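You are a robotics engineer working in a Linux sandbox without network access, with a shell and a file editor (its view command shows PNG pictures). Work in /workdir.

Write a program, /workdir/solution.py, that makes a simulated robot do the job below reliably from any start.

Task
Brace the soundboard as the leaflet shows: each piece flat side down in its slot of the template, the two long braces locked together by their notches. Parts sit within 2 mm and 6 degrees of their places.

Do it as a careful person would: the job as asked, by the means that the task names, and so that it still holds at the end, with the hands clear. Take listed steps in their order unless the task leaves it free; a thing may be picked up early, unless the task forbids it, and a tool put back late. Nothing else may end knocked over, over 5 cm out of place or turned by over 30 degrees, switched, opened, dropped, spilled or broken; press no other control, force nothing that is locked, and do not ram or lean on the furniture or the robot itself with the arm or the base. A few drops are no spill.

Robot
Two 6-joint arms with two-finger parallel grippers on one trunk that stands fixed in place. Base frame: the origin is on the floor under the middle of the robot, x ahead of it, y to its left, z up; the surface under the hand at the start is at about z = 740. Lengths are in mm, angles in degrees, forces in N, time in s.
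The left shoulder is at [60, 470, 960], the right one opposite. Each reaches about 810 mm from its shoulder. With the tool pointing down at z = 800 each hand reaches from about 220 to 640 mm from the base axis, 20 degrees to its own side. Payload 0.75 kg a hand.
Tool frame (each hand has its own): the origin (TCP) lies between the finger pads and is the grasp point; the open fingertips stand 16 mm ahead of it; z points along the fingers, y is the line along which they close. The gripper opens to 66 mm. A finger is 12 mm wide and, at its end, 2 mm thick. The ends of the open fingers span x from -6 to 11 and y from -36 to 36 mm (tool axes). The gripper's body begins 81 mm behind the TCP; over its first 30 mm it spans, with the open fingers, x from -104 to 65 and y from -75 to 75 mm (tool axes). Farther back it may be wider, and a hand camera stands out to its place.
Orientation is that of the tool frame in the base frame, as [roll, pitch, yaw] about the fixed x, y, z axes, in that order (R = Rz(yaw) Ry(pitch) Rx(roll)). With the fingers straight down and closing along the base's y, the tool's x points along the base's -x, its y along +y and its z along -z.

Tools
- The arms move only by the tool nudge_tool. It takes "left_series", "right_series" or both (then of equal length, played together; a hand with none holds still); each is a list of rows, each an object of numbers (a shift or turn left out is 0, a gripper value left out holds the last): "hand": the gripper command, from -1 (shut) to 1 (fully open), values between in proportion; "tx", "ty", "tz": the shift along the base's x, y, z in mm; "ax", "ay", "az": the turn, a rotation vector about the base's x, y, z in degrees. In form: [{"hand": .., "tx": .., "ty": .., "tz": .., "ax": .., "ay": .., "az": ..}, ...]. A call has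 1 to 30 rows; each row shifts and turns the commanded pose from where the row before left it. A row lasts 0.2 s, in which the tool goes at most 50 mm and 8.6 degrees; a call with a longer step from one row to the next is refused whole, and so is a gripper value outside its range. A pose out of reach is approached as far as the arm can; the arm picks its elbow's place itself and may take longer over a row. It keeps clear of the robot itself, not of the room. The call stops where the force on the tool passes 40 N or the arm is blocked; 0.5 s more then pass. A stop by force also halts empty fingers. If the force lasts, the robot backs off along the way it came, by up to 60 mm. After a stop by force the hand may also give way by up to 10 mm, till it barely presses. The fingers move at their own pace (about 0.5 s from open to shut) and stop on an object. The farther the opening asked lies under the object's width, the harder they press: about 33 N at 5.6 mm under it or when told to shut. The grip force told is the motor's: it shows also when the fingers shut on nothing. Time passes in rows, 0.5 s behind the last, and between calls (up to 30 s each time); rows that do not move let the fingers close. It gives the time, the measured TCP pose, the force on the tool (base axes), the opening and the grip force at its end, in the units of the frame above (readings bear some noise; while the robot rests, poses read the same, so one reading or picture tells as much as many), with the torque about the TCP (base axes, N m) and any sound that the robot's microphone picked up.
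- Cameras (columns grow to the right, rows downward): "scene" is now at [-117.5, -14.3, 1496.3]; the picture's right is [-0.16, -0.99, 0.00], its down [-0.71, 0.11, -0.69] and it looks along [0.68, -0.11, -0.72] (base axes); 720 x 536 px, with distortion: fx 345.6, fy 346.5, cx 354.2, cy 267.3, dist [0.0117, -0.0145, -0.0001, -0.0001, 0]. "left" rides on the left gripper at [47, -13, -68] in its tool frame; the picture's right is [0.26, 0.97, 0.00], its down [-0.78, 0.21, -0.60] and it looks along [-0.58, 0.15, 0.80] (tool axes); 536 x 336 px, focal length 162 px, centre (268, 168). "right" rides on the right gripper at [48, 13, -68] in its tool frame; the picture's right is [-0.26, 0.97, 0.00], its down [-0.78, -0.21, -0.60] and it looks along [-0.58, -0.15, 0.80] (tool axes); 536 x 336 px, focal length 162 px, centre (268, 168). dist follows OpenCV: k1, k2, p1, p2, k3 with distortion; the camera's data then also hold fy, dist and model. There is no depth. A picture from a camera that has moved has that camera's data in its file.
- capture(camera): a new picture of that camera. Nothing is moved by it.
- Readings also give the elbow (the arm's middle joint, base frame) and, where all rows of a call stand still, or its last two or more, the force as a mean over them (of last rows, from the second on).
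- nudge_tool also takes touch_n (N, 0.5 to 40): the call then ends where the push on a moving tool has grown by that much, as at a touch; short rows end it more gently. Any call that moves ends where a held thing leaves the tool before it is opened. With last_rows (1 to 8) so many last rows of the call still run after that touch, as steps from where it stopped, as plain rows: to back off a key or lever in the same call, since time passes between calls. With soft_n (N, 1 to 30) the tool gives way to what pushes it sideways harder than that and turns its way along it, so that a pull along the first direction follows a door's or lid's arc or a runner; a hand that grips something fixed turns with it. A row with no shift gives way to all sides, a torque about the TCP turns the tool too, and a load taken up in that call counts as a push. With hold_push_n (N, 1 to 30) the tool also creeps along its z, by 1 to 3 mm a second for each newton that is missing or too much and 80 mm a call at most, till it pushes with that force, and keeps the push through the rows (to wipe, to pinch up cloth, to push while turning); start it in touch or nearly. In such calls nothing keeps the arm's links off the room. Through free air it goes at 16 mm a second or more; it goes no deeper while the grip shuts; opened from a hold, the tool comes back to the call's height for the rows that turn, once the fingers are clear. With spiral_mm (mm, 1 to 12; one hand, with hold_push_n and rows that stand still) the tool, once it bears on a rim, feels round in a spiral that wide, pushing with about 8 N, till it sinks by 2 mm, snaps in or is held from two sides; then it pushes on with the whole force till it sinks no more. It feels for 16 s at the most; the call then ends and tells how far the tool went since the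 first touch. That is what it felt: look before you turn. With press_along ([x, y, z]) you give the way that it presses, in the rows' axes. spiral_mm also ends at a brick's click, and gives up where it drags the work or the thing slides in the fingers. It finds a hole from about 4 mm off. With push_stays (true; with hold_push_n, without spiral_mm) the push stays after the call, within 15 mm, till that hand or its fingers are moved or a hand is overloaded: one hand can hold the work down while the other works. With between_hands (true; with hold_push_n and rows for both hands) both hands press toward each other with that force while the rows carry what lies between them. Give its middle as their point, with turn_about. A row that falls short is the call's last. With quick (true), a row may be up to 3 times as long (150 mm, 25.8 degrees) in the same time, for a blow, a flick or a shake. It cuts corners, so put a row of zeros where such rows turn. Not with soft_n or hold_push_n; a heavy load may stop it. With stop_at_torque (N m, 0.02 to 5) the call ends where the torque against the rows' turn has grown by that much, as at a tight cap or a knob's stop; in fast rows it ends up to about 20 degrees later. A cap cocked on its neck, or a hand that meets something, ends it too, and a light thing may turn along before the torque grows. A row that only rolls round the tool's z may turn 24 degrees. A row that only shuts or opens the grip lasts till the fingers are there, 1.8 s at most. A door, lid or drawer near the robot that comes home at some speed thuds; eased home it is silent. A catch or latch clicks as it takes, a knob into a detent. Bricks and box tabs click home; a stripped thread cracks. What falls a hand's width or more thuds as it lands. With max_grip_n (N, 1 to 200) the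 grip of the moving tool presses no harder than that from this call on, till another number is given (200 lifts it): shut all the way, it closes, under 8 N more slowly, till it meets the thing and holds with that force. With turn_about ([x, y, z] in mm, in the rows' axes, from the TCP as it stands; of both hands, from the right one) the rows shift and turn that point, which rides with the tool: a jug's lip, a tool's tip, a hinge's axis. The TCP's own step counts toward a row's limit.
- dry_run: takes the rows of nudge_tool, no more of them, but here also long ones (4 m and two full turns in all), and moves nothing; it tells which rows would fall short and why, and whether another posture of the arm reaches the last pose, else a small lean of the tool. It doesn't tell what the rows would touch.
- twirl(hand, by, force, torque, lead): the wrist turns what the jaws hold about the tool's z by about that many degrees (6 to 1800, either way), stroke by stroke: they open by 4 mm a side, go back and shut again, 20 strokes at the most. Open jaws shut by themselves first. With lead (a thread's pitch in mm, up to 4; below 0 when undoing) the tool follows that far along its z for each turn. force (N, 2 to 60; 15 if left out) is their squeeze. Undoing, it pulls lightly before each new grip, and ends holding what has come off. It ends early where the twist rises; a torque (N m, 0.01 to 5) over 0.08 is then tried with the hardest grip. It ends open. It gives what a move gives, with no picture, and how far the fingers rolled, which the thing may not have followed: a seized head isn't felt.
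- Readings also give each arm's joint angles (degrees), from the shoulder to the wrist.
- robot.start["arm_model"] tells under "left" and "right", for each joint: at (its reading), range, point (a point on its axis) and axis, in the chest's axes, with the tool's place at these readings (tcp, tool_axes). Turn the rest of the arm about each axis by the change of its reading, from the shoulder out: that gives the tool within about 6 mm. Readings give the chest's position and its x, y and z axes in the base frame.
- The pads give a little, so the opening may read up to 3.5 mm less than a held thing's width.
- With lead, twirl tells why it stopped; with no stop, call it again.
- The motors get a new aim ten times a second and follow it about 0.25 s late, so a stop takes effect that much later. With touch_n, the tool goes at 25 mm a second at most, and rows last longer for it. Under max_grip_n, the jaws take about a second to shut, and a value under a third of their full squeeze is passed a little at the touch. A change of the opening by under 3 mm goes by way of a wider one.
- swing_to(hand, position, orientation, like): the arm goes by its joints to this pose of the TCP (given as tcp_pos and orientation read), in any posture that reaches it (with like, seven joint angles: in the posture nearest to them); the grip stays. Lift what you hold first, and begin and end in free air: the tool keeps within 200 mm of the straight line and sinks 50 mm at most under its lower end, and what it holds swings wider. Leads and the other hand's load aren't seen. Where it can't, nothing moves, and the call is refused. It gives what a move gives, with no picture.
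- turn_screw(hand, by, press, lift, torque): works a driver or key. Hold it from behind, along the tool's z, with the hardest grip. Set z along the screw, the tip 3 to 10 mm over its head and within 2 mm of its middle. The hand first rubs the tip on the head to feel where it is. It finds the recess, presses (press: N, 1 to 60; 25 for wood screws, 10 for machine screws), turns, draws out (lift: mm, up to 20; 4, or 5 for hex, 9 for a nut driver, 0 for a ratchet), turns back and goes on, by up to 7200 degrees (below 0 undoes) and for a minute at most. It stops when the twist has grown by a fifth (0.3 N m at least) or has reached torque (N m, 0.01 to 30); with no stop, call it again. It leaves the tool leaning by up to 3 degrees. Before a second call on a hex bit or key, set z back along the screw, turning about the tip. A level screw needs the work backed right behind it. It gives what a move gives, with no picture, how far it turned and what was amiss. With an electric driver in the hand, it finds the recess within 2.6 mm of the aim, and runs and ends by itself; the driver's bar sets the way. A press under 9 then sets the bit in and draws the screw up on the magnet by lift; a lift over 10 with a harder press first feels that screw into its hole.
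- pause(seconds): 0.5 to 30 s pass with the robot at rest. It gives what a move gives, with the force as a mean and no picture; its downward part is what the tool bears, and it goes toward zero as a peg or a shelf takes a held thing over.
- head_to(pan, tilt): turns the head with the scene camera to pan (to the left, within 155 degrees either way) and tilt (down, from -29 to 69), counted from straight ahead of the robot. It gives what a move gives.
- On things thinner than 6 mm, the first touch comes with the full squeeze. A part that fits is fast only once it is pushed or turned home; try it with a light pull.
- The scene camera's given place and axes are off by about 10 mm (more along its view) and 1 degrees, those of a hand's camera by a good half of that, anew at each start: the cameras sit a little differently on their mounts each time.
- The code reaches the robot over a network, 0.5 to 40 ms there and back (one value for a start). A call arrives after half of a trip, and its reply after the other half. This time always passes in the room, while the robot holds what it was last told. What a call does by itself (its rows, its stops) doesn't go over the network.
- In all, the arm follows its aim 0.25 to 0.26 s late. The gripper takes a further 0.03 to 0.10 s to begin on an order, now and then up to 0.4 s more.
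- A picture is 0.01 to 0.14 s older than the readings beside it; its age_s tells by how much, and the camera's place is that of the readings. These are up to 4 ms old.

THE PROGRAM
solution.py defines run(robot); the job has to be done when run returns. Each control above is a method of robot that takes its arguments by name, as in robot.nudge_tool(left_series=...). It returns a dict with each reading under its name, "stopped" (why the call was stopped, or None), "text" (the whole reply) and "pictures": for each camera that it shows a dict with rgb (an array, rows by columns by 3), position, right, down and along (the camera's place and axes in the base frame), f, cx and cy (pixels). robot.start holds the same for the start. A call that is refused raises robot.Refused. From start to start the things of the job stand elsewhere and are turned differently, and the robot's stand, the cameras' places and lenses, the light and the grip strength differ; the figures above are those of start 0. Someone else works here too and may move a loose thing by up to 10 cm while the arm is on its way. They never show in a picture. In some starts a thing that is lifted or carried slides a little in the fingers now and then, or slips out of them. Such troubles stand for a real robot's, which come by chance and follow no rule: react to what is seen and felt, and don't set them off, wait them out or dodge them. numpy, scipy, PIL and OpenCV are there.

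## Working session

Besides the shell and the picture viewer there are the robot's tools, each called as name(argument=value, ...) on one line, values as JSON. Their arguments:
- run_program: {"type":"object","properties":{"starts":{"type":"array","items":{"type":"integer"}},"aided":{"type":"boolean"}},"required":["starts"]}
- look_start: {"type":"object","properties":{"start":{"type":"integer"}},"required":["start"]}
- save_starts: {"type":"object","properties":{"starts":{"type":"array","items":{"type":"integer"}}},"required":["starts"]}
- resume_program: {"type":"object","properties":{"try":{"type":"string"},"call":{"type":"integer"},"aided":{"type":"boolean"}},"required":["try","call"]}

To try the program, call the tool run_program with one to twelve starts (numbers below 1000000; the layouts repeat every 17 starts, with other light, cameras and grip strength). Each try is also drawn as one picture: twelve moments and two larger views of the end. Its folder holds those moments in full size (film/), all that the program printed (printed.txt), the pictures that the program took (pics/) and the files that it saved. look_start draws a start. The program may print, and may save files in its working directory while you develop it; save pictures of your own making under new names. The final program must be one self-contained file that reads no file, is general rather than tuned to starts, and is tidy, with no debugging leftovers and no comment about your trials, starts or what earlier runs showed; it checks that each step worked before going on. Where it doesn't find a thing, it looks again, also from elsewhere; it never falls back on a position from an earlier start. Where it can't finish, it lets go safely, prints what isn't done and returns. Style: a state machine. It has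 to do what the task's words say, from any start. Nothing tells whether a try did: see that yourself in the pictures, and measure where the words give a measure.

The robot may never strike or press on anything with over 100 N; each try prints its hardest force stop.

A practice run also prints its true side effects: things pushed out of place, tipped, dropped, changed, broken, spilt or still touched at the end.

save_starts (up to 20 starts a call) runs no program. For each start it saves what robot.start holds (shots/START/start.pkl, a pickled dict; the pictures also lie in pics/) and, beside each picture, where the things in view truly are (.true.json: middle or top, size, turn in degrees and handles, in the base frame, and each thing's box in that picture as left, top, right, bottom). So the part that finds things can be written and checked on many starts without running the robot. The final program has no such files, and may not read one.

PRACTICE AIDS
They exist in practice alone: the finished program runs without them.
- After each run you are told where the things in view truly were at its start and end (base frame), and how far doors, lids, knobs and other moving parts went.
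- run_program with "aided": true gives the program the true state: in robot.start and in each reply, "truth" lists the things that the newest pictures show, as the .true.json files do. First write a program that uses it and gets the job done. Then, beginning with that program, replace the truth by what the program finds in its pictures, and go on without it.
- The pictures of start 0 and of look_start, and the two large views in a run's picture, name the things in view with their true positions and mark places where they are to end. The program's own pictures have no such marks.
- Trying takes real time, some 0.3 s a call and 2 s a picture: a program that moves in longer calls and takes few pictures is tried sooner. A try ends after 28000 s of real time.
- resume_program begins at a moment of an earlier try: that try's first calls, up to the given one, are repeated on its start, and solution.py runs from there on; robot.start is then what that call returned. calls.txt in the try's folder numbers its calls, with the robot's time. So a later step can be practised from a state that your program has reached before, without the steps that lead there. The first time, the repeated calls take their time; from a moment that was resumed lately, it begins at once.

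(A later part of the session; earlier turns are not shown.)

```bash
cd /workdir; cat src/i_rig.py; cat src/f_piece.py | sed -n 1,400p
```

```text
# ----------------------------------------------------------------------------
# The robot as a whole: looking, and finding a way through the air
# ----------------------------------------------------------------------------

TRAVEL_GAP = 20.0
HANDS_APART = 28.0
PARKED = {side: tool_pose((270, -455 * sign, 1030), 0) for side, sign in SIDE.items()}
DRAWING_IN = np.array([0, -0.9, 1, 0, -0.1, 0])
# Stations over the template, as seen from a shoulder: bearing, radius, height, heading, pitch, lean
OVERVIEWS = ((-9, 500, 830, 0, 10, 0), (9, 500, 830, 0, 10, 0), (0, 600, 830, 0, 20, 0))
LESSONS = ((0, 560, 900, 0, 10, 0), (-12, 620, 860, 0, 25, 0), (10, 540, 840, -60, 0, -10),
           (-10, 540, 840, 60, 0, 10), (0, 660, 830, 0, 35, 0), (0, 470, 900, 0, 15, 15), (0, 570, 830, 140, 0, 0))


class Rig:
    def __init__(self, robot):
        self.robot, self.reading = robot, robot.start
        self.arms = [Arm(self, side) for side in SIDE]
        self.template = self.ground = self.scene = self.first_scene = None
        self.pieces = []

    def call(self, name, **arguments):
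        """Use one of the robot's controls; what it says where it stopped early."""
        try:
            self.reading = getattr(self.robot, name)(**arguments)
        except self.robot.Refused as refusal:
            raise Trouble(f"{name} was refused: {refusal}")
        return self.reading["stopped"]

    def other(self, arm):
        return self.arms[arm is self.arms[0]]

    def nearest(self, point):
        return min(self.arms, key=lambda arm: norm(point - shoulder(arm.side)))

    def standing(self, without=None):
        held = [arm.load for arm in self.arms]
        return [piece for piece in self.pieces if piece is not without and piece not in held]

    def long_brace(self, notch):
        return next((piece for piece in self.pieces if piece.shape.notch == notch), None)

    def neighbours(self, piece):
        return [other for other in self.standing(piece) if norm((other.pose - piece.pose)[:3, 3]) < 250]

    def relief(self, without=None):
        return Relief(self.ground, self.standing(without))

    # Looking

    def look_over_bench(self):
        """A picture of the whole bench with the arms out of the way; False where the template doesn't show."""
        for arm in self.arms:
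            self.park(arm)
        picture = self.robot.capture(camera="scene")["pictures"]["scene"]
        if self.template:
            scene = View("scene", picture, self.scene.pose, self.scene.spread, self.gains)
        else:
            scene = View("scene", picture, given_pose(picture), None)
            self.template = Template.search(scene)
            if not self.template:
                return False
            self.gains = self.template.gains(scene)
            scene.balance(self.gains)
            self.first_scene = scene
        scene.hidden = shadow(scene, self.arms[0].parts() + self.arms[1].parts())
        self.scene, self.ground = scene, Ground(self.template, scene, self.first_scene)
        return True

    def blind_spots(self, camera, arm, tool, opening):
        return shadow(camera, [apply(tool, part) for part in finger_parts(opening)] + self.other(arm).parts())

    def look(self, arm):
        """A view of a hand's camera, set right by the template where that shows."""
        picture = self.robot.capture(camera=arm.side)["pictures"][arm.side]
        view = View(arm.side, picture, arm.camera_at(arm.q), arm.camera_spread())
        view.q = arm.q
        view.hidden = self.blind_spots(view, arm, arm.tool_at(arm.q), arm.opening)
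        view.covered = shadow(view, [apply(piece.pose, piece.shape.corners) for piece in self.standing()]
                              + [apply(each.pose @ each.hold, each.load.shape.corners) for each in self.arms if each.load])
        self.template.filled = [piece.slot for piece in self.pieces if piece.slot]
        if self.template.locate(view, 3 if len(arm.sightings) < 4 else 1):
            arm.learn(view)
        self.ground.carve(view)
        return view

    def tour(self, arm, stations):
        """Views of the template from those stations that the arm can get to."""
        foot = shoulder(arm.side) * [1, 1, 0]
        toward = np.arctan2(*(self.template.pose[:3, 3] - foot)[1::-1]) / DEG
        views = []
        self.park(self.other(arm))
        for bearing, radius, height, heading, pitch, lean in stations:
            tip = foot + apply(turn("z", toward + bearing), [radius, 0, height])
            path = self.route(arm, tool_pose(tip, toward + heading * SIDE[arm.side], pitch, lean), self.relief(), 30)
            if path:
                arm.move(path)
                views.append(self.look(arm))
        return views

    def calibrate(self, arm):
        views = self.tour(arm, LESSONS)
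        if len(arm.sightings) < 3:
            raise Trouble(f"the {arm.side} hand's camera doesn't find the template")
        arm.find_fingertips(views)

    def view_of(self, arm, piece, spread, suits=lambda camera: True, stations=()):
        """Look at a piece from the place that tells most about it, among those that suit and leave the other hand room
        at its stations; None if there is none."""
        shape, pose, others = piece.shape, piece.pose, self.neighbours(piece)
        relief, points, other_arm, choices = self.relief(), arm.points(), self.other(arm).solid(stations), []
        middle, foot = apply(pose, shape.high * [0, 0, 0.6]), shoulder(arm.side)
        for heading in np.arctan2(*(middle - foot)[1::-1]) / DEG + np.arange(-120, 121, 24):
            for pitch, aside in ((0, 20), (15, 25), (30, 20), (32, 28)):
                for distance in np.array([0, 40, 90, 150]) + max(100, 0.45 * shape.length):
                    tool = tool_pose((0, 0, 0), heading, pitch)
                    sight = (tool @ turn("y", -aside))[:3, 2]
                    tool = shift(*middle - distance * sight - (tool @ arm.mount())[:3, 3]) @ tool
                    camera = Camera(self.robot.start["pictures"][arm.side], tool @ arm.mount())
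                    if (arm.joints(tool, 2) is not None and relief.over(relief.near, apply(tool, points)).min() > 14
                            and other_arm.query(apply(tool, points))[0].min() > HANDS_APART):
                        camera.hidden = self.blind_spots(camera, arm, tool, arm.opening)
                        if suits(camera):
                            choices.append((shape.doubt(camera, pose, spread, others), tool))
                        break
        for _, tool in sorted(choices, key=lambda choice: choice[0]):
            path = self.route(arm, tool, relief)
            if path:
                arm.move(path)
                return self.look(arm)
        return None

    # Moving

    def route(self, arm, pose, relief, least=-np.inf):
        """Joint readings that lead up, across and down to a pose; None where there is no way."""
        arm.correction = np.eye(4)
        start, goal, points, other_arm = arm.q, arm.joints(pose, -4), arm.points(), self.other(arm).solid()
        if goal is None or relief.over(relief.near, apply(pose, points)).min() < least:
            return None

        def apart(q):
            near = np.r_[apply(arm.tool_at(q), points[::4]), filled(arm_parts(arm.side, q)[0], (8, 3, 3))]
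            return min(other_arm.query(near, distance_upper_bound=HANDS_APART)[0].min(), HANDS_APART)

        ways = []
        for drawn_in in (0, 10, 22, 36):
            across = detour(start, goal, drawn_in)
            lifts = [TRAVEL_GAP - relief.over(relief.near, apply(arm.tool_at(q), points)).min() for q in across]
            lifts = ndimage.uniform_filter1d(ndimage.maximum_filter1d(np.maximum(lifts, 0), 5), 5)
            ways.append((lifts.max() + 2 * drawn_in, across, lifts))
        closest = min(apart(start) - 3, apart(goal) - 3, HANDS_APART - 4)
        for _, across, lifts in sorted(ways, key=first):
            path = ([arm.lifted(start, lifts[0] * part) for part in eased(int(lifts[0] / 9 + 1.9))]
                    + [arm.lifted(q, lift) for q, lift in zip(across, lifts)]
                    + [arm.lifted(goal, lifts[-1] * (1 - part)) for part in eased(int(lifts[-1] / 7 + 1.9))])
            if lifts.max() < 150 and all(q is not None and apart(q) > max(closest, 8) for q in path):
                return path
        return None

    def travel(self, arm, pose):
        path = self.route(arm, pose, self.relief())
        if not path:
            raise Trouble(f"the {arm.side} arm finds no way")
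        arm.move(path)

    def park(self, arm):
        """Take an arm out of the way; where it finds no way, the other goes first, or it draws in."""
        if not self.ground:
            arm.swing(arm.joints(PARKED[arm.side]))
            return
        for mover in (arm, self.other(arm), arm):
            if norm((arm.pose - PARKED[arm.side])[:3, 3]) < 50:
                return
            path = None if mover.load and mover is not arm else self.route(mover, PARKED[mover.side], self.relief())
            if path:
                mover.move(path)
        if not path:
            arm.move([arm.q + part * 15 * DRAWING_IN for part in eased(8)])
            self.travel(arm, PARKED[arm.side])


def detour(start, goal, drawn_in):
    """Joint readings from start to goal; the arm draws in by so many degrees before it goes across."""
    corners = [start, *(q + drawn_in * min(1, max(0, 130 - q[2]) / 50) * DRAWING_IN for q in (start, goal)), goal]
    lengths = np.r_[0, np.cumsum(abs(np.diff(corners, axis=0)).max(1) + 1e-6)]
    along = np.r_[0, eased(int(lengths[-1] / 4) + 3)] * lengths[-1]
    path = np.array([np.interp(along, lengths, joint) for joint in np.transpose(corners)]).T
    return np.vstack([start, ndimage.uniform_filter1d(path, 3, axis=0)[1:-1], goal])


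# ----------------------------------------------------------------------------
# The pieces. A piece's frame lies in the middle of its flat side; x runs along
# it (to the notch, where it has one) and z up. It is known by the outline of
# its upper face, which is the brightest thing about.
# ----------------------------------------------------------------------------

NOTCH_WIDTH, NOTCH_DEPTH = 9.0, 8.0


class Shape:
    """A bar whose upper face follows a profile of (x, height)."""

    fallen, on_side, as_upright = False, False, np.eye(4)

    def __init__(self, width, profile, notch=None):
        self.plain, self.postures, self.profile = self, [self], np.array(profile, float)
        length, self.height = 2 * self.profile[-1, 0], self.profile[:, 1].max()
        self.length, self.width, self.notch = length, width, notch
        self.high = np.array([length / 2, width / 2, self.height])
        self.low = self.high * [-1, -1, 0]
        self.corners = box(self.low, self.high)
        self.bulk = filled(self.corners, (int(length / 6), 3, 2))
        self.small, self.thin = bool(length < 60), bool(length > 60 and self.height < 8)
        self.yaws = 360 if notch or self.on_side else 180
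        x, y = np.reshape(np.meshgrid(np.linspace(-0.5, 0.5, int(length)) * length,
                                      np.linspace(-0.5, 0.5, int(width) + 6) * width), (2, -1))
        self.skin = np.c_[x, np.minimum(y, self.flank(x)), self.top(x)]
        along = np.linspace(1.5 - length / 2, length / 2 - 1.5, int(np.clip(length / 2, 24, 110)))
        if notch == "up":
            along = along[abs(along - NOTCH_AT) > NOTCH_WIDTH / 2 + 1.5]
        across = np.linspace(1.3 - width / 2, self.flank(length / 2) - 1.3, max(5, int(width / 2)))
        rims = [(along, self.flank(along), (self.flank(along - 0.5) - self.flank(along + 0.5), 1)), (along, -width / 2, (0, -1))]
        rims += [(sign * length / 2, across, (sign, 0)) for sign in (1, -1)]
        x, y, ox, oy = np.hstack([np.broadcast_arrays(x, y, *out) for x, y, out in rims])
        rise = (self.top(0.999 * x + 0.01) - self.top(0.999 * x - 0.01)) / 0.02
        self.points = np.c_[x, y, self.top(x)]
        self.faces = unit(np.c_[-rise, 0 * x, 1 + 0 * x])
        self.outwards = unit(np.c_[ox, oy, ox * rise])
        self.tangents = np.cross(self.faces, self.outwards)
        self.at_end, self.inner = oy == 0, np.zeros(len(x), bool)
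        # For the coarse search: two to four stretches of each side, and the two ends
        stretches = 4 if length > 150 else 2
        group = np.where(self.at_end, 2 * stretches + (ox > 0), (x / length + 0.5) * stretches // 1 + stretches * (oy > 0))
        self.coarse = np.array([np.flatnonzero(group == g)[np.linspace(0, (group == g).sum() - 1, 5).round().astype(int)]
                                for g in range(2 * stretches + 2)])

    def top(self, x):
        return np.interp(x, *self.profile.T)

    def flank(self, x):
        return self.width / 2

    def outlined(self, postures):
        """This shape for a piece that leans: known by the outline round the upper faces of these postures of it."""
        shape, frames = copy.copy(self), [inverse(self.as_upright) @ each.as_upright for each in postures]
        shape.postures, shape.at_end = postures, np.concatenate([each.at_end for each in postures])
        shape.points = np.vstack([apply(pose, each.points) for pose, each in zip(frames, postures)])
        shape.faces, shape.outwards, shape.tangents = np.hstack([
            np.array([each.faces, each.outwards, each.tangents]) @ pose[:3, :3].T for pose, each in zip(frames, postures)])
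        shape.inner = (shape.outwards @ np.array(frames)[:, :3, 2].T > 0.7).any(1)
        coarse = np.vstack([each.coarse + i * len(postures[0].points) for i, each in enumerate(postures)])
        shape.coarse = coarse[~shape.inner[coarse].any(1)]
        return shape

    def showing(self, view, pose, others):
        """The outline's points that ought to show past the other pieces: their numbers, pixels and normals."""
        points, axes = apply(pose, self.points), pose[:3, :3].T
        pixels, normals, scale = view.normals(points, self.tangents @ axes, self.outwards @ axes)
        rays = unit(apply(inverse(pose), view.eye) - self.points)
        keep = ((rays * self.faces).sum(1) > 0.15) & view.sees(pixels)
        keep &= ~self.inner | ((rays * self.outwards).sum(1) < 0.1)
        keep &= scale * np.where(self.at_end, self.length, self.width) > 2.2
        for other in others:
            back = inverse(other.pose)
            keep &= ~behind_box(other.shape.low - 0.5, other.shape.high + 0.5, apply(back, view.eye), apply(back, points))
        return np.flatnonzero(keep), pixels[keep], normals[keep]

    def contrast(self, view, poses, blur=0.0):
        """For each pose and each stretch of the outline: how far it is paler inside than out, and how much shows."""
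        index = self.coarse.ravel()
        step = max(1.3, (1.4 + blur) * norm(poses[0, :3, 3] - view.eye) / view.focal[0])
        inward = np.minimum(step, np.where(self.at_end, 6, self.width / 2))[index, None]
        points = np.vstack([self.points[index] - inward * self.outwards[index],
                            self.points[index] + (step + 0.5) * self.outwards[index]])
        local = inverse(view.pose) @ poses
        pixels = view.lens(points @ local[:, :3, :3].transpose(0, 2, 1) + local[:, None, :3, 3])
        pale, woody, seen = sample(view.layers(blur), pixels).reshape(len(poses), 2, -1, 3).transpose(3, 1, 0, 2)
        rays = unit(local[:, :3, 3])
        facing = -(rays[:, :, None] * local[:, :3, :3]).sum(1) @ self.faces[index].T
        shows = seen.min(0) * ramp(facing, 0.05, 0.25)
        value = np.tanh((pale[0] - pale[1]) / 0.3)
        value = np.minimum(value, value * woody[0]) * shows
        return [part.reshape(len(poses), -1, 5).mean(2) for part in (value, shows)]

    def merit(self, views, poses, blur=0.0):
        """How well each pose explains the views, from below 0 up to 1."""
        value, shows = np.sum([self.contrast(view, poses, blur) for view in views], axis=0)
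        stretches = (value + 0.3 * 0.25) / (shows + 0.25)
        return 0.6 * stretches.mean(1) + 0.4 * stretches.min(1)

    def blur(self, spread):
        """How unsure the places of the piece's corners are with this spread of its pose, in mm."""
        levers = np.array([self.high[1:].max(), self.high[0], self.high[0]])
        return norm(np.sqrt(np.diag(spread)) * np.r_[1, 1, 1, DEG * levers])

    def doubt(self, camera, pose, spread, others):
        """The blur that would be left after one more view."""
        index, _, normals = self.showing(camera, pose, others)
        slope = camera.slopes(apply(pose, self.points[index]), normals, pose)
        return self.blur(np.linalg.inv(slope.T @ slope / 1.5 ** 2 + np.linalg.inv(spread)))

    def match(self, view, pose, reach, others):
        """The numbers of the outline's points that are found, where, the normals, and how many ought to show."""
        index, pixels, normals = self.showing(view, pose, others)
        places = np.arange(-reach - 1.5, reach + 1.51, 0.25)
        green = sample(view.rgb[..., 1], pixels[:, None] + places[:, None] * normals[:, None])
        bright = np.maximum(green[:, :-12], green[:, 2:-10])
        brightest = bright.max(1, keepdims=True, initial=1)
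        fall = (green[:, 4:-8] - green[:, 8:-4]) * ramp(bright / brightest, 0.65, 0.92)
        place, height = strongest_step(fall, places[6:-6], reach)
        found = height > 7
        return index[found], (pixels + place[:, None] * normals)[found], normals[found], len(index)


class FallenShape(Shape):
    """A piece that has fallen on one side or the other (way 1 or -1); its flat side faces -y."""

    fallen, on_side, tipping_leans = True, True, (68, 76)

    def __init__(self, upright, way):
        self.upright, self.way = upright, way
        super().__init__(upright.height, tapered(upright.length, upright.width))
        self.standing_at = shift(y=-(self.width + self.height) / 2)
        self.as_upright = turn("z", 90 - 90 * way) @ turn("x", 90) @ shift(y=self.width / 2, z=-self.height / 2)

    def flank(self, x):
        return self.upright.top(self.way * x) - self.width / 2


class OverturnedShape(Shape):
    """A piece that lies flat side up."""

    fallen, tipping_leans = True, (-45, 45)

    def __init__(self, upright):
        super().__init__(upright.width, tapered(upright.length, upright.height))
        self.standing_at, self.as_upright = np.eye(4), turn("x", 180) @ shift(z=-self.height)


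def tapered(length, height, taper=1.0, end=None):
    half, end = length / 2, end or height
    return (-half, end), (taper - half, height), (half - taper, height), (half, end)


LONG_PROFILE = ((-146, 4), (-98.5, 12.1), (-59.5, 10), (-13.5, 16), (96, 16), (146, 4))
SHAPES = {
    "bridge plate": Shape(32, tapered(84, 4.4)),
    "notched long brace": Shape(8, LONG_PROFILE, "up"),
    "lapped long brace": Shape(8, LONG_PROFILE, "down"),
    "long tone bar": Shape(8, tapered(196, 13, 42, 4)),
    "short tone bar": Shape(8, tapered(140, 13, 39, 4)),
    "finger brace": Shape(7, tapered(44, 11, 12.4, 4)),
    "flat neck brace": Shape(18, tapered(120, 6)),
    "thick cross bar": Shape(11, tapered(170, 17, 42, 7)),
}
FALLEN = {kind: [] if shape.thin else [FallenShape(shape, 1), FallenShape(shape, -1), OverturnedShape(shape)]
          for kind, shape in SHAPES.items()}


def looks(kind):
    """The shapes that a piece may show: upright, on its side, overturned, or leaning halfway with two faces alike."""
    upright = SHAPES[kind]
    sides = FALLEN[kind][:upright.yaws // 180]
    return [upright, *sides, *FALLEN[kind][2:], *(shape.outlined([upright, shape]) for shape in sides)]


def notch_pixels(camera, pose):
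    """Two lines along a long brace: past where a notch on top would show, and past where one below would."""
    side, along = np.sign(apply(inverse(pose), camera.eye)[1]), NOTCH_AT + np.arange(-15, 15.1)
    return camera.project(apply(pose, [[(x, y, z) for x in along] for y, z in ((-2 * side, 16), (4 * side, 2.5))]))


def notch_contrasts(view, pose):
    """How far the colour changes on each of those lines."""
    return [max(min(norm(colours[i - 2:i + 3].mean(0) - colours[i + k - 2:i + k + 3].mean(0)) for k in (-8, 8))
                for i in range(11, 20)) for colours in np.log(sample(view.rgb, notch_pixels(view, pose)) + 5)]


class Piece:
    """A piece, where and in what shape it was last seen, and the slot that it has been put in."""

    def __init__(self, kind, pose):
        self.kind, self.shape, self.pose, self.slot = kind, SHAPES[kind], pose, None
        self.views = []
        self.told_apart = self.handled = self.tumbled = False

    def lies_as(self, fit, foot):
        """Take on a fitted pose. Up to a steep lean toward an arm's foot, the piece counts as upright."""
        upright = fit.pose @ inverse(fit.shape.as_upright)
        favour = 0.58 if upright[:2, 2] @ (foot - upright[:3, 3])[:2] > 0 else -0.2
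        shape = max([SHAPES[self.kind], *FALLEN[self.kind]], key=lambda each: (upright @ each.as_upright)[2, 2] - favour * each.fallen)
        self.shape, self.pose = shape.outlined(fit.shape.postures), upright @ shape.as_upright


def candidates(shape, views, places, stances, count):
    """Likely poses of a piece, best first, with their merits. Its middle is over one of the places."""
    view, poses = views[0], []
    pale, woody, seen = view.layers(0).transpose(2, 0, 1)
    across = 2 * int((shape.width + 16) * view.focal[0] / norm(places.mean(0) - view.eye)) + 3
    standing_out = (pale - cv2.erode(blurred(pale, 1), np.ones((across, across))) > 0.3) & (woody > 0.4)
    possible = cv2.dilate((standing_out | (seen < 0.5)).astype(np.float32), np.ones((2, 2)))
    spine = np.linspace(-0.42, 0.42, 9) * shape.length
    spine = np.c_[spine, 0 * spine + shape.flank(spine) / 2 - shape.width / 4, shape.top(spine)]
    for stance in stances:
        middles = places[sample(possible, view.project(places + [0, 0, apply(stance, spine[4])[2]])) > 0.5]
        for yaw in np.arange(0, shape.yaws, min(8, 400 / shape.length)):
            turned = turn("z", yaw) @ stance
            keep = sample(possible, view.project(middles[:, None] + apply(turned, spine))).mean(1) > 0.85
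            poses.append(np.tile(turned, (keep.sum(), 1, 1)))
            poses[-1][:, :3, 3] += middles[keep]
    poses = np.concatenate(poses)
    blur = 2 if len(stances) > 2 else 0
    merits = np.concatenate([shape.merit(views, poses[i:i + 4000], blur) for i in range(0, len(poses), 4000)] + [[]])
    found = []
    while len(found) < count and len(poses) and merits.max() > 0.1:
        best = poses[np.argmax(merits)]
        free = 1.0 if blur else 0.002
        spread = spread_of(2, 1.5, 3 * free, 8 * free, min(5, 420 / shape.length) * free, 200 / shape.length)
        found.append(settle(shape, views, best, spread, (2, 2, 1, 1, 1, 0, 0, 0) if blur else (0, 0, 0, 0)))
        near = inverse(best) @ poses
        apart = (abs(near[:, :2, 3]) > [0.3 * shape.length, 8]).any(1) | (abs(near[:, 1, 1]) < 0.94)
        poses, merits = poses[apart], merits[apart]
    return sorted(found, key=lambda entry: -entry[1])


def settle(shape, views, pose, spread, blurs=(3, 3, 2, 2, 1, 1, 0, 0, 0), seed=0):
    """The best pose about a given one, and its merit. The spread is in the piece's own axes."""
    step = anneal(lambda steps, blur: shape.merit(views, pose @ twists(steps), blur), spread, blurs, seed)
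    pose = pose @ twist(step)
    return pose, float(shape.merit(views, pose[None])[0])


class Fit:
    """A piece's pose fitted to the edges in some views, whose own poses may give a little."""

    def __init__(self, shape, views, start, prior, spread, others=(), reaches=(3, 2, 1.5, 1.5)):
        self.shape, self.pose, self.views = shape, start, [copy.copy(view) for view in views]
        size = 6 + 7 * len(views)
        known = block_diag(np.linalg.inv(spread), *[block_diag(np.linalg.inv(view.spread), 25) for view in views])
        swell = np.zeros(len(views))
        for reach in reaches:
            matches = [shape.match(view, self.pose, reach, others) for view in self.views]
            for _ in range(2):
                misses, slopes = zip(*[self.misses(i, *match[:3], swell[i], size) for i, match in enumerate(matches)])
                miss, slope = np.concatenate(misses), np.vstack(slopes)
                weight = 1 / (1 + (3 * miss / reach) ** 2) ** 2 / 0.4 ** 2
                state = np.concatenate([offset(prior, self.pose)] + [
                    np.r_[offset(given.pose, view.pose), s] for given, view, s in zip(views, self.views, swell)])
                scatter = np.linalg.inv((slope.T * weight) @ slope + known)
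                step = -scatter @ (slope.T @ (weight * miss) + known @ state)
                self.pose = self.pose @ twist(step[:6])
                for view, part in zip(self.views, step[6:].reshape(-1, 7)):
                    view.pose = view.pose @ twist(part[:6])
                swell += step[12::7]
        self.spread = scatter[:6, :6]
        self.strain = float(state @ known @ state)
        self.hits = [match[0][abs(miss) < 0.6] for match, miss in zip(matches, misses)]
        self.shown = [match[3] for match in matches]
        self.share = sum(map(len, self.hits)) / max(sum(self.shown), 10)
        self.worth = self.share - 0.004 * self.strain

    def misses(self, number, index, pixels, normals, swell, size):
        view = self.views[number]
        points = apply(self.pose, self.shape.points[index])
        miss = ((view.project(points) - pixels) * normals).sum(1)
        slope = np.zeros((len(index), size))
        slope[:, :6] = view.slopes(points, normals, self.pose)
        slope[:, 6 + 7 * number:12 + 7 * number] = -view.slopes(points, normals, view.pose)
        slope[:, 12 + 7 * number] = 1
        return miss + swell, slope
```

```bash
cd /workdir; cat src/e_solid.py; cat src/h_bench.py; cat tmp/dbg.py; cat tmp/build.sh; cat tmp/exp9.py
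```

```text
# ----------------------------------------------------------------------------
# The shape of a hand and its arm, in convex parts
# ----------------------------------------------------------------------------

MOUNT = {"left": twist([47.7, -12.6, -68, -31.13, -23.97, 72.44]),
         "right": twist([47.5, 12.6, -67, -25.67, -33.37, 100.8])}
FINGERTIP = np.array([3.0, 0.0, 17.1])
PAD_GAP, TIP_HALF_WIDTH = 0.33, 4.9
# Cuts through a finger: z, least x, greatest x, thickness
FINGER_END = ((17.1, -1.95, 7.9, 1.9), (2.1, -4.4, 11.2, 7.6))
FINGER = (FINGER_END[0], (-34, -12, 17.5, 27), (-45, -18, 27, 29), (-81, -22, 24, 24))


def box(low, high):
    return np.array([[x, y, z] for x in (low[0], high[0]) for y in (low[1], high[1]) for z in (low[2], high[2])], float)


def finger_part(cuts, opening, sign):
    return np.array([[x, sign * (opening / 2 + PAD_GAP + y), z]
                     for z, x0, x1, thickness in cuts for x in (x0, x1) for y in (0, thickness)])


def finger_parts(opening):
    return [finger_part(cuts, opening, sign) for cuts in zip(FINGER, FINGER[1:]) for sign in (1, -1)]


def body_parts(side):
    """The fingers' rail, the bracket across it, the wrist and the camera."""
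    return [box((-34, -77, -115), (34, 77, -81)), box((-106, -27, -150), (34, 27, -81)),
            box((-45, -45, -230), (45, 45, -135)), apply(MOUNT[side], box((-21, -21, -25), (21, 21, 0)))]


def arm_parts(side, q):
    _, elbow, wrist, _ = links(side, q)
    return [apply(elbow, box((-45, -40, -45), (FOREARM + 20, 40, 45))),
            apply(elbow @ turn("y", 90 - q[2]), box((-ELBOW_OFFSET - 40, -55, -UPPER_ARM), (0, 55, 20)))]


def filled(corners, counts):
    """A lattice of points through a part with eight corners."""
    points = corners.reshape(2, 2, 2, 3)
    for axis, count in enumerate(counts):
        points = np.linspace(points.take(0, axis), points.take(1, axis), count, axis=axis)
    return points.reshape(-1, 3)


@lru_cache(maxsize=200)
def finger_points(opening):
    return np.vstack([filled(finger_part(FINGER_END, opening, sign), (6, 5, 2)) for sign in (1, -1)]
                     + [filled(part, (6, 4, 3)) for part in finger_parts(opening)[:4]])


@lru_cache(maxsize=2)
def body_points(side):
    return np.vstack([filled(*part) for part in zip(body_parts(side), ((6, 13, 2), (12, 5, 2), (4, 4, 3), (3, 7, 2)))])


def hand_points(side, opening):
    return np.vstack([finger_points(opening), body_points(side)])


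def shadow(view, parts):
    """The pixels that these parts, given in the base frame, may cover."""
    mask = np.zeros(view.hidden.shape, np.uint8)
    for corners in parts:
        local = apply(inverse(view.pose), filled(corners, (6, 6, 6)))
        local = local[local[:, 2] > 3]
        if len(local) > 2:
            cv2.fillConvexPoly(mask, cv2.convexHull(np.int32(view.lens(local) * 8 - 4)), 1, shift=3)
    return cv2.dilate(mask, np.ones((5, 5))).astype(np.float32)


def fingertip_edges(view, opening, reach):
    """Points of the fingertips' outline, where a view posed in the tool's frame shows them, and the normals."""
    found = []
    for sign in (1, -1):
        corners = finger_part(FINGER_END, opening, sign)
        pixels = view.project(corners)
        hull = ConvexHull(pixels).vertices
        for a, b in zip(hull, np.roll(hull, -1)):
            length = norm(pixels[b] - pixels[a])
            if min(a, b) > 3 or a ^ b not in (1, 2, 4) or length < 5:
                continue
            points = corners[a] + np.linspace(0.2, 0.8, int(length / 2))[:, None] * (corners[b] - corners[a])
            normal = (pixels[b] - pixels[a])[::-1] * [1, -1] / length
            places = np.arange(-reach - 1, reach + 1.01, 0.25)
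            green = sample(view.rgb[..., 1], view.project(points)[:, None] + places[:, None] * normal)
            place, height = strongest_step(green[:, 4:] - green[:, :-4], places[2:-2], reach)
            found += [(p, view.project(p) + d * normal, normal) for p, d in zip(points[height > 8], place[height > 8])]
    return [np.array(column) for column in zip(*found)] if len(found) > 15 else None


def behind_box(low, high, eye, points):
    """Whether a box lies between the eye and each point, all in the box's frame."""
    rays = points - eye
    cuts = (np.array([low, high])[:, None] - eye) / np.where(abs(rays) < 1e-9, 1e-9, rays)
    return np.maximum(cuts.min(0).max(1), 0) < np.minimum(cuts.max(0).min(1), 1)


# ----------------------------------------------------------------------------
# The bench: what stands on it, and how high
# ----------------------------------------------------------------------------

REST_HEIGHT = 14.0
TALL = 1200.0
LEAFLET_SLOPE = 1.8


class Ground:
    """A map of heights about the template. What no view shows as bare bench counts as a low thing."""

    CELL = 2.0

    def __init__(self, template, scene, first_scene):
        x, y = template.pose[:2, 3]
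        self.area = (x - 400, x + 440, y - 800, y + 800)
        self.xs, self.ys = lattice(self.area, self.CELL)
        local = apply(inverse(template.pose), self.points(0))
        self.bare = self.within(local, (-550, 550, -150, 150), 0) & (abs(local[..., 0]) > 290)
        self.bare, seen = self.shows_bench(scene)
        self.board = self.within(local, BOARD_BOX, 1)
        wide = ndimage.binary_opening(self.bare, iterations=4)
        near, left, right = self.xs[wide].min(), self.ys[wide].max(), self.ys[wide].min()
        self.bench = (self.xs > near) & (self.ys < left) & (self.ys > right)
        self.fixed = np.where(self.board, BOARD_Z, BENCH_Z)
        self.fixed[self.painted(apply(template.pose, outline(90)[0]))] = FLOOR_Z + SLOT_DEPTH
        self.slots = np.any([self.painted(apply(template.slot(name), np.array(
            [[-1, -1, 0], [1, -1, 0], [1, 1, 0], [-1, 1, 0]]) * [length / 2, width / 2, 0]))
            for name, (*_, length, width) in SLOTS.items()], 0)
        self.slots |= np.hypot(local[..., 0] - SOUND_HOLE[0], local[..., 1]) < SOUND_HOLE[1] + 2
        self.floor = self.fixed - SLOT_DEPTH * self.slots
        pixels = scene.project(self.points(self.fixed))
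        change = np.log(blurred(scene.raw, 0.8) + 20) - np.log(blurred(first_scene.raw, 0.8) + 20)
        change = abs(sample(change - np.median(change, (0, 1)), pixels)).max(-1)
        self.changed = self.board & (change > 0.1) & scene.sees(pixels)
        things = self.bench & seen & ~self.bare & ~self.within(local, BOARD_BOX, 12)
        bulky = ndimage.binary_dilation(ndimage.binary_opening(things, np.ones((21, 21))), iterations=2) & things
        labels = ndimage.label(bulky)[0]
        self.upright = bulky & np.isin(labels, labels[-30:])
        for label in np.unique(labels[self.upright]):
            self.fixed = np.maximum(self.fixed, self.leaning(labels == label, scene.eye))
        self.fixed[self.ys < right - 25] = TALL
        self.fixed[self.ys > left + 60] = BENCH_Z + 120

    def leaning(self, hidden, eye):
        """The heights of a thing that hides these cells from the eye and leans back from its foot, as the leaflet does."""
        columns = np.flatnonzero(hidden.any(0))
        middle = columns[len(columns) // 5:len(columns) - len(columns) // 5]
        slant, foot = np.polyfit(self.ys[0, middle], self.xs[hidden.argmax(0)[middle], 0], 1)
        behind, aside = self.xs - slant * self.ys - foot, self.ys + slant * self.xs
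        nearer = behind / (self.xs - eye[0] + (eye[2] - BENCH_Z) / LEAFLET_SLOPE)
        ends = (aside - nearer * (aside - eye[1] - slant * eye[0]))[hidden & (behind < 25)]
        over = (behind > -4) & (aside > ends.min()) & (aside < ends.max())
        return np.where(over, np.minimum(BENCH_Z + 20 + LEAFLET_SLOPE * behind, TALL), BENCH_Z)

    def points(self, z):
        return np.dstack([self.xs, self.ys, 0 * self.xs + z])

    @staticmethod
    def within(points, area, margin):
        x, y = points[..., 0], points[..., 1]
        return (x > area[0] - margin) & (x < area[1] + margin) & (y > area[2] - margin) & (y < area[3] + margin)

    def shows_bench(self, view):
        """Which cells have the colour of those that are taken for bare, and which cells show at all."""
        pixels = view.project(self.points(BENCH_Z + 1))
        seen, rgb = view.sees(pixels), sample(blurred(view.raw, 0.8), pixels)
        warmth = (rgb[..., 0] + 1) / (rgb[..., 1] + 1)
        known = warmth[seen & self.bare]
        return seen & (warmth < (1.16 * np.percentile(known, 30) if len(known) > 200 else 0)), seen

    def carve(self, view):
        self.bare |= self.shows_bench(view)[0] & (np.hypot(self.xs - view.eye[0], self.ys - view.eye[1]) < 250)

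    def cells(self, points):
        cells = np.round((points[..., :2] - [self.area[0], self.area[2]]) / self.CELL).astype(int)
        return tuple(np.clip(cells[..., axis], 0, self.xs.shape[axis] - 1) for axis in (0, 1))

    def painted(self, corners):
        mask = np.zeros(self.xs.shape, np.uint8)
        cv2.fillPoly(mask, [np.int32(np.stack(self.cells(corners)[::-1], -1))], 1)
        return mask > 0

    def cluttered(self):
        return self.bench & ~self.bare & ~self.board & ~ndimage.binary_dilation(self.upright, iterations=3)

    def about(self, point, radius):
        """Places round a point, at the height of what is under it."""
        places = self.points(self.fixed[self.cells(point)])[::2, ::2].reshape(-1, 3)
        return places[np.linalg.norm(places[:, :2] - point[:2], axis=1) < radius]

    def places(self):
        """Where the middle of a loose piece may be."""
        cluttered, changed = (ndimage.binary_dilation(cells, iterations=2) for cells in (self.cluttered(), self.changed))
        return self.points(self.fixed)[(cluttered & ~self.board | changed) & self.bench & (self.fixed < BENCH_Z + 20)]


class Relief:
    """The heights of what is known, and of what may be there, with these pieces standing about."""

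    def __init__(self, ground, pieces):
        self.ground, self.known = ground, ground.fixed.copy()
        for piece in pieces:
            points = apply(piece.pose, piece.shape.skin)
            np.maximum.at(self.known, ground.cells(points), points[:, 2])
        self.likely = np.maximum(self.known, BENCH_Z + REST_HEIGHT * ground.cluttered())
        self.near = ndimage.maximum_filter(self.likely, 11)

    def over(self, heights, points):
        """How far each point is above these heights."""
        return points[:, 2] - heights[self.ground.cells(points)]


def stances(shape):
    """How a piece may lie, the likeliest ways first: flat, on or across other things, or awry in a slot."""
    if shape.thin:
        return ([shift(z=z) for z in (0, REST_HEIGHT, 6)]
                + [shift(z=10) @ turn("y", rise / shape.length / DEG) for rise in (-20, 20)]
                + [shift(z=abs(roll) * shape.width / 128) @ turn("x", roll) for roll in (-45, -22, 22, 45)])
    rolls = (25, 38, 50) if shape.postures[1:] else (0, -20, 20, 40) if shape.fallen else (0, -22, 22, -45, 45)
    slotted = [shift(z=-1.0 * bool(roll)) @ turn("x", roll) for roll in rolls]
    if shape.postures[1:]:
        return slotted
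    rises = ((6, 0), (6, -12), (6, 12)) if shape.small else product((5, 12), (0, -12, 12, -25, 25))
    return slotted + [shift(z=z) @ turn("y", rise / shape.length / DEG) for z, rise in rises]


def survey(scene, kinds, places):
    """The pieces of these kinds that show in the scene. Long ones go first, and leave their places to no other."""
    found = []
    for kind in sorted(set(kinds), key=lambda kind: (kind == "bridge plate", -SHAPES[kind].length, kind)):
        shape, wanted = SHAPES[kind], kinds.count(kind)
        for pose, merit in candidates(shape, [scene], places, stances(shape)[:1 + shape.thin], wanted + 2) if len(places) else []:
            if wanted and merit > 0.45 and (abs(apply(inverse(pose), places)[:, :2]) < 4).all(1).any():
                found.append(Piece(kind, pose))
                places = beside(found[-1], places)
                wanted -= 1
    return found


def beside(piece, places):
    return places[(abs(apply(inverse(piece.pose), places)[:, :2]) > piece.shape.high[:2] + 7).any(1)]


def heaps(places):
    """The places in clusters of a hand's size at most, the largest first."""
    places = places[(np.round(places[:, :2] / Ground.CELL) % 2 == 0).all(1)]
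    while len(places):
        tree = cKDTree(places)
        crowds = tree.query_ball_point(places, 20, return_length=True)
        if crowds.max() < 15:
            return
        middle = places[np.argmax(crowds * tree.query_ball_point(places, 80, return_length=True))]
        near = np.linalg.norm(places - middle, axis=1) < 110
        yield places[near]
        places = places[~near]




import pickle, time
np.set_printoptions(precision=2, suppress=True, linewidth=220)
LOG = []; CALLS = []
_print = print
def print(*a):
    with open("log.txt", "a") as f: _print(*a, file=f)
    if str(a[0]).startswith(("Not done", "All pieces", "cpu")): _print(*a)
def debug(tag, rig, arm, goal):
    print("  %-8s" % tag, offset(goal, arm.pose @ arm.hold if arm.load else arm.pose), "F", np.array(arm.reading("contact_force")), "open", arm.opening, "call", NCALL[0])
def debug_check(piece, fit, goal, sideways, heights):
    print("  CHECK", piece.kind, "side %.1f" % sideways, heights, "blur %.2f" % piece.shape.blur(fit.spread), "share %.2f" % fit.share, len(fit.views), offset(goal, fit.pose))
NCALL = [0]; JOB = []
def label(piece): return piece.kind + " FALLEN" * piece.shape.fallen + "".join(" side" if p.fallen else " top" for p in piece.shape.postures) * (piece.shape.postures != [piece.shape.plain])
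class Spy:
    def __init__(self, robot): self._r = robot
    def __getattr__(self, name):
        v = getattr(self._r, name)
        if name in ("start", "Refused"): return v
        def f(**kw):
            NCALL[0] += 1; r = v(**kw)
            if r.get("stopped"): print("STOP", NCALL[0], name, r["stopped"][:90], [(r[s + "_joint angles"], r[s + "_contact_force"]) for s in SIDE if s in r["stopped"]])
            elif "sound" in r.get("text", "").lower() or "thud" in r.get("text", ""): print("SOUND", NCALL[0], [l for l in r["text"].split("\n") if "sound" in l.lower() or "thud" in l])
            return r
        return f
_measure = measure
NPIC = [0]
def draw(fit, tag):
    ims = []
    for v in fit.views:
        k = 3; px = v.project(apply(fit.pose, fit.shape.points)); c = np.clip(np.median(px, 0), [110, 70], v.size - [110, 70]).astype(int)
        if fit.shape.length > 100: k = 1.25; im = v.raw; o = np.zeros(2)
        else: im = v.raw[c[1] - 70:c[1] + 70, c[0] - 110:c[0] + 110]; o = c - [110, 70]
        im = cv2.resize(np.uint8(im[..., ::-1]), None, fx=k, fy=k, interpolation=cv2.INTER_CUBIC)
        for p in (px - o) * k: cv2.circle(im, (int(p[0]), int(p[1])), 0, (255, 0, 0), -1)
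        im = cv2.resize(im, (660, 420)); cv2.putText(im, "%s %s %.2f" % (tag, v.name, fit.share), (3, 16), 0, .5, (0, 255, 255), 1); ims.append(im)
    NPIC[0] += 1; cv2.imwrite("fit%03d.jpg" % NPIC[0], np.hstack(ims[-4:]))
def measure(rig, piece, views, expected, spread):
    for v in views:
        if not hasattr(v, "u8"): v.u8, v.hid = cv2.imencode(".jpg", np.uint8(v.raw), [cv2.IMWRITE_JPEG_QUALITY, 98, cv2.IMWRITE_JPEG_SAMPLING_FACTOR, cv2.IMWRITE_JPEG_SAMPLING_FACTOR_444])[1], cv2.imencode(".png", np.uint8(v.hidden > 0))[1]
    LOG.append(dict(kind=piece.kind, label=label(piece), way=getattr(piece.shape, "way", 0), expected=expected, spread=spread, others=[(o.kind, o.pose) for o in rig.standing(piece)], T=rig.template.pose,
                    views=[dict(name=v.name, raw=v.u8, pose=v.pose, spread=v.spread, hidden=v.hid, located=v.located, f=v.focal[0], c=v.centre) for v in views]))
    fit = _measure(rig, piece, views, expected, spread)
    draw(fit, piece.kind)
    print("  fit%03d" % NPIC[0], label(piece), offset(expected, fit.pose), "sd", np.sqrt(np.diag(fit.spread)), "hits", [len(h) for h in fit.hits], fit.shown, "share %.2f strain %.0f" % (fit.share, fit.strain), [int(v.located) for v in views])
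    return fit
_take = take
def take(rig, piece, move):
    g = move.grip
    print("TAKE", label(piece), piece.pose[:3, 3].round(1), "yaw %.0f tilt %.0f" % (yaw_of(piece.pose), np.arccos(piece.pose[2, 2]) / DEG), g.arm.side, "along", g.along, "heading", g.heading, "pitch", g.pitch, "h %.1f" % g.tip[2], "open", move.approach.opening, "askew", offset(g.pose, move.approach.tool)[3:].round(), "->", (JOB[0].open_slots()[0] if move.end is End.SLOT else "%s %s" % (move.end.name, move.goal[:3, 3].round())), "lean", move.lean, "call", NCALL[0], "t", rig.reading["clock"], "cpu %.0f wall %.0f" % (time.process_time(), time.time() - T0))
    return _take(rig, piece, move)
_nc = notch_contrasts
def notch_contrasts(view, pose):
    r = _nc(view, pose); print("  notch test", np.array(r)); return r
T0 = time.time()
ONLY = None
if ONLY:
    Job.open_slots = lambda self: [n for n in ONLY if all(p.slot != n for p in self.rig.pieces)]
    _choose = Job.choose
    def choose(self):
        far = [p for p in self.rig.pieces if p.pose[0, 3] > 740 and p.kind == "finger brace"]
        if far: self.piece = far[0]; return self.examine
        return _choose(self)
    Job.choose = choose
_press_home = press_home
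def press_home(rig, piece, goal, arm, touch):
    print("PRESS", piece.kind, arm.side, touch.spot, offset(goal, piece.pose), "call", NCALL[0])
    return _press_home(rig, piece, goal, arm, touch)
def run(robot):
    try: JOB.append(Job(Spy(robot))); JOB[0].run()
    except Exception:
        import traceback; print("CRASH", traceback.format_exc()); raise
    finally: pickle.dump(LOG, open("log.pkl", "wb")); print("cpu %.0f wall %.0f" % (time.process_time(), time.time() - T0))
cd /workdir; cat src/*.py tmp/dbg.py > solution.py; python -c "import solution"

TRIAL = [0]; WAY = [0]
def release(self):
    arm = self.arm; way = "ABCD"[WAY[0] % 4]; WAY[0] += 1
    print("NOTE push", way, "lean", self.lean)
    arm.ease({"A": DOWN + 3 * self.across, "B": DOWN, "C": NO_FORCE - 1.5 * self.across, "D": DOWN}[way])
    debug("eased", self.rig, arm, self.goal)
    let_go(arm, self.goal, 5 if way == "D" else 16)
    if way == "D": arm.set_fingers(arm.span + 16)
Insertion.release = release
_check = Job.check
def check(self):
    nxt = _check(self)
    if self.piece and self.piece.slot:
        TRIAL[0] += 1
        print("NOTE trial done", TRIAL[0])
        self.piece.slot = None; self.presses = 9; self.piece.views = [self.rig.look(self.move.grip.arm)]
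        nxt = self.plan
    return self.finish if NCALL[0] > 430 else nxt
Job.check = check
_run = run
def run(robot):
    WAY[0] = int(robot.start["pictures"]["scene"]["rgb"].sum()) % 4
    _run(robot)
_prep = Job.prepare
def prepare(self):
    nxt = _prep(self)
    x, y = self.rig.template.pose[:2, 3]
    ONLY[:] = ["far upper finger brace" if x > 525 else "far lower finger brace"]
    return nxt
Job.prepare = prepare
Job.choose = _choose
Job.review = Job.survey
```

```bash
cd /workdir; cp -r src tmp/src_v8; cat tmp/sub.py; cat tmp/t18.py; cat tmp/exp8.py; cat tmp/only.sh; cat tmp/lg.sh; ls runs | tail -15; sed -n 1,60p src/d_template.py
```

```text
def sub(p,*pairs):
    p='/workdir/'+(p if '/' in p else 'src/'+p); s=open(p).read()
    for a,b in pairs:
        assert a in s,(p,a); s=s.replace(a,b)
    open(p,'w').write(s)
from dev import *
TP=pickle.load(open('TP.pkl','rb'))
class R: pass
for s in (list(map(int,sys.argv[1:])) or range(17)):
    r=R(); r.start=st=pickle.load(open(f'../shots/{s}/start.pkl','rb')); rig=Rig(r)
    pic=st['pictures']['scene']; v=View('scene',pic,given_pose(pic),None); rig.template=T=Template.search(v)
    v.hidden=shadow(v,rig.arms[0].parts()+rig.arms[1].parts())
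    rig.ground=G=Ground(T,v,v); G.bare|=(G.xs<T.pose[0,3]-168)|(G.ys>T.pose[1,3]+262)
    tr=json.load(open(f'../shots/{s}/pics/000_scene.true.json'))['things']
    rig.pieces=[Piece(t['name'],flat_pose(*t['centre'][:2],t['centre'][2]-t['size'][2]/2,t['yaw'])) for t in tr if t['name'] in SHAPES]
    for p in rig.pieces: p.pose[2,3]=max(p.pose[2,3],740)
    print('start',s,T.pose[:2,3].round(),'front',round(G.xs[G.bench].min()-T.pose[0,3]))
    for name,(kind,*_) in SLOTS.items():
        out=[]; t0=time.time()
        for leg in range(3):
            ps=[p for p in rig.pieces if p.kind==kind and not p.slot]
            if not ps: break
            p=ps[0] if leg==0 else p
            cost,m=Planner(rig,p,name).best()
            if not m:
                pl=Planner(rig,p,name); out.append('NONE at %s yaw %.0f; takes %d ends %d rests %d reach %s'%(p.pose[:3,3].round(),yaw_of(p.pose),sum(pl.taking(g,p.pose)[0]<np.inf for g in pl.grips),sum(e[0]<np.inf for e in pl.ends.values()),len(list(pl.resting_places)),
                   [round(max(g.arm.solve(p.pose@g.pose)[1] for g in pl.grips if g.arm is a),1) for a in rig.arms])+' bench y %s'%[G.ys[G.bench].min(),G.ys[G.bench].max()]); p.slot=name; p.pose=T.slot(name); break
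            g=m.grip; sk=offset(g.pose,m.approach.tool)[3:]
            out.append('%s a%d h%d p%d sk%d%s c%.1f'%(g.arm.side[0],g.along,g.heading,g.pitch,norm(sk),(' lean%d'%m.lean if m.lean else '') if m.end is End.SLOT else ' ->'+str((inverse(T.pose)@m.goal)[:2,3].round()),cost))
            qs=[g.arm.solve(t)[0] for t in (p.pose@m.approach.tool,m.goal@tipped(p.shape,m.lean)@g.pose,raised(m.goal@tipped(p.shape,m.lean)@g.pose,12))]; q3=min(q[2] if q is not None else 0 for q in qs)
            if q3<36: out[-1]+=' lean-Q3 %s'%[None if q is None else round(q[2]) for q in qs]
            p.pose=m.goal
            if m.end is End.SLOT: p.slot=name; break
        if out and ((len(out)>1 and 'lapped' not in name) or 'NONE' in out[0] or 'lean' in out[0] or 'sk0' not in out[0]): print('   %-24s'%name,' | '.join(out),'%.1fs'%(time.time()-t0))

RNG = [None]; DROPS = {}
_carry = Job.carry
def carry(self):
    slot = self.open_slots()[0]
    if DROPS.get(slot) and self.move.end is not End.OTHER_HAND:
        DROPS[slot] -= 1
        rig, arm, rng = self.rig, self.move.grip.arm, RNG[0]
        rig.park(rig.other(arm))
        path = rig.route(arm, raised(self.move.goal @ inverse(arm.hold), 22), rig.relief())
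        if path:
            cut = int(len(path) * rng.uniform(0.3, 0.95))
            arm.move(path[:cut])
            roll = rng.choice([0, 35, -35, 45, -45]) * (not self.piece.shape.thin)
            for r in (roll, -roll, 0):
                pose = raised(arm.pose @ arm.hold @ turn("x", r) @ inverse(arm.hold), 6)
                if arm.joints(pose, 0) is not None: break
            arm.glide(pose)
            print("NOTE drop", slot, "roll", r, (arm.pose @ arm.hold)[:3, 3].round(), "call", NCALL[0])
            arm.set_fingers(66)
            raise Trouble("forced drop")
    return _carry(self)
Job.carry = carry
_hand_over = hand_over
def hand_over(rig, move, slot):
    new = _hand_over(rig, move, slot); g = new.grip
    print("NOTE handed over", g.arm.side, g.along, g.heading, g.pitch, new.end.name, "call", NCALL[0])
    return new
_run = run
def run(robot):
    rng = RNG[0] = np.random.default_rng(int(robot.start["pictures"]["scene"]["rgb"].sum()))
    if ONLY:
        ONLY[:] = [["notched long brace", "short tone bar"], ["notched long brace", "lapped long brace"], ["long tone bar", "thick cross bar"], ["long tone bar", "near lower finger brace"], ["short tone bar", "flat neck brace"]][rng.integers(5)]
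        DROPS.update({name: 1 for name in ONLY})
    else:
        DROPS.update({name: 1 for name in rng.choice(list(SLOTS), 3, replace=False)})
    print("NOTE", DROPS)
    _run(robot)
MOST_EFFORT = 12
cd /workdir; cat src/*.py tmp/dbg.py | sed "s/^ONLY = None/ONLY = $1/" > solution.py; python -c "import solution"
grep -E "^(TAKE|PRESS|Setback|STOP|SOUND|Not done|All |NOTE|CRASH)|^  (${2:-XXX})" /workdir/runs/$1/log.txt | sed -E 's/ t [0-9.]+ cpu.*//; s/ askew \[0. 0. 0.\]//; s/  +/ /g' | cut -c1-${3:-170} | uniq -c | sed -E 's/^ +1 //'
024_start180
024_start182
024_start183
024_start184
024_start185
025_start119
025_start140
025_start145
025_start150
025_start151
025_start173
025_start176
025_start182
025_start184
025_start185
# ----------------------------------------------------------------------------
# The template. Its frame lies on the floor of the slots where the long braces
# cross; x runs to the neck.
# ----------------------------------------------------------------------------

BENCH_Z = 740.0
BOARD_Z = 752.0
FLOOR_Z = 755.0
SLOT_DEPTH, SLOT_PLAY = 2.8, 0.5
BOARD_BOX = (-258.0, 208.0, -165.0, 165.0)
NOTCH_AT = 26.0
SOUND_HOLE = (70.0, 43.85)
OUTLINE = (202.0, 203.2, 201.4, 191.7, 172.3, 147.2, 119.7, 98.2, 95.0,
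           108.1, 134.6, 164.7, 188.3, 204.0, 213.6, 216.4, 214.8, 213.4)
OUTLINE_ANGLES = (0, 13.21, 22.97, 31.17, 38.35, 45.28, 53.32, 66.88, 83.93,
                  99.46, 111.34, 120.0, 127.98, 136.2, 144.96, 155.11, 168.48, 180)

# name: kind of piece, x, y, turn, length, width; in the leaflet's order
SLOTS = {
    "bridge plate": ("bridge plate", -75.1, 0.0, 90, 85.1, 33.1),
    "notched long brace": ("notched long brace", -18.45, -18.45, 45, 293.5, 8.9),
    "lapped long brace": ("lapped long brace", -18.45, 18.45, -45, 293.5, 8.9),
    "long tone bar": ("long tone bar", -134.0, -13.0, 74, 197.5, 8.9),
    "short tone bar": ("short tone bar", -177.7, 17.0, 74, 141.6, 8.9),
    "far lower finger brace": ("finger brace", -11.0, 59.0, 45, 45.3, 7.9),
    "near lower finger brace": ("finger brace", -11.0, -59.0, -45, 45.3, 7.9),
    "far upper finger brace": ("finger brace", 93.0, 53.0, 0, 45.3, 7.9),
    "near upper finger brace": ("finger brace", 93.0, -53.0, 0, 45.3, 7.9),
    "flat neck brace": ("flat neck brace", 157.0, 0.0, 90, 121.1, 19.0),
    "thick cross bar": ("thick cross bar", 128.0, 0.0, 90, 171.3, 11.9),
}
ORANGE = np.array([160.0, 95.0, 55.0])


def slot_pose(name):
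    return flat_pose(*SLOTS[name][1:3], 0, SLOTS[name][3])


def outline(count):
    """Points round the template's edge, and the outward normals there."""
    curve = CubicSpline(np.array(OUTLINE_ANGLES) * DEG, OUTLINE, bc_type="clamped")
    angle = np.linspace(-np.pi, np.pi, count, endpoint=False)
    radius, slope = curve(abs(angle))[:, None], (curve(abs(angle), 1) * np.sign(angle))[:, None]
    out = np.c_[np.cos(angle), np.sin(angle), 0 * angle]
    round_ = np.c_[-np.sin(angle), np.cos(angle), 0 * angle]
    return radius * out - [20, 0, 0], unit(radius * out - slope * round_)


def template_edges():
    """Points where dark meets orange, the normals into the orange, its width, and the slots' names."""
    parts = [(*outline(360), 6.0, "")]
    angle = np.linspace(0, 2 * np.pi, 80, endpoint=False)
    ring = np.c_[np.cos(angle), np.sin(angle), 0 * angle]
    parts.append((ring * SOUND_HOLE[1] + [SOUND_HOLE[0], 0, 0], -ring, 4.0, ""))
    for name, (_, _, _, _, length, width) in SLOTS.items():
        pose = slot_pose(name)
        along = np.linspace(2.5 - length / 2, length / 2 - 2.5, int(length / 4))
        if "long brace" in name:
            along = along[abs(along - NOTCH_AT) > 8]
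        across = np.linspace(2.5 - width / 2, width / 2 - 2.5, max(3, int(width / 3)))
```

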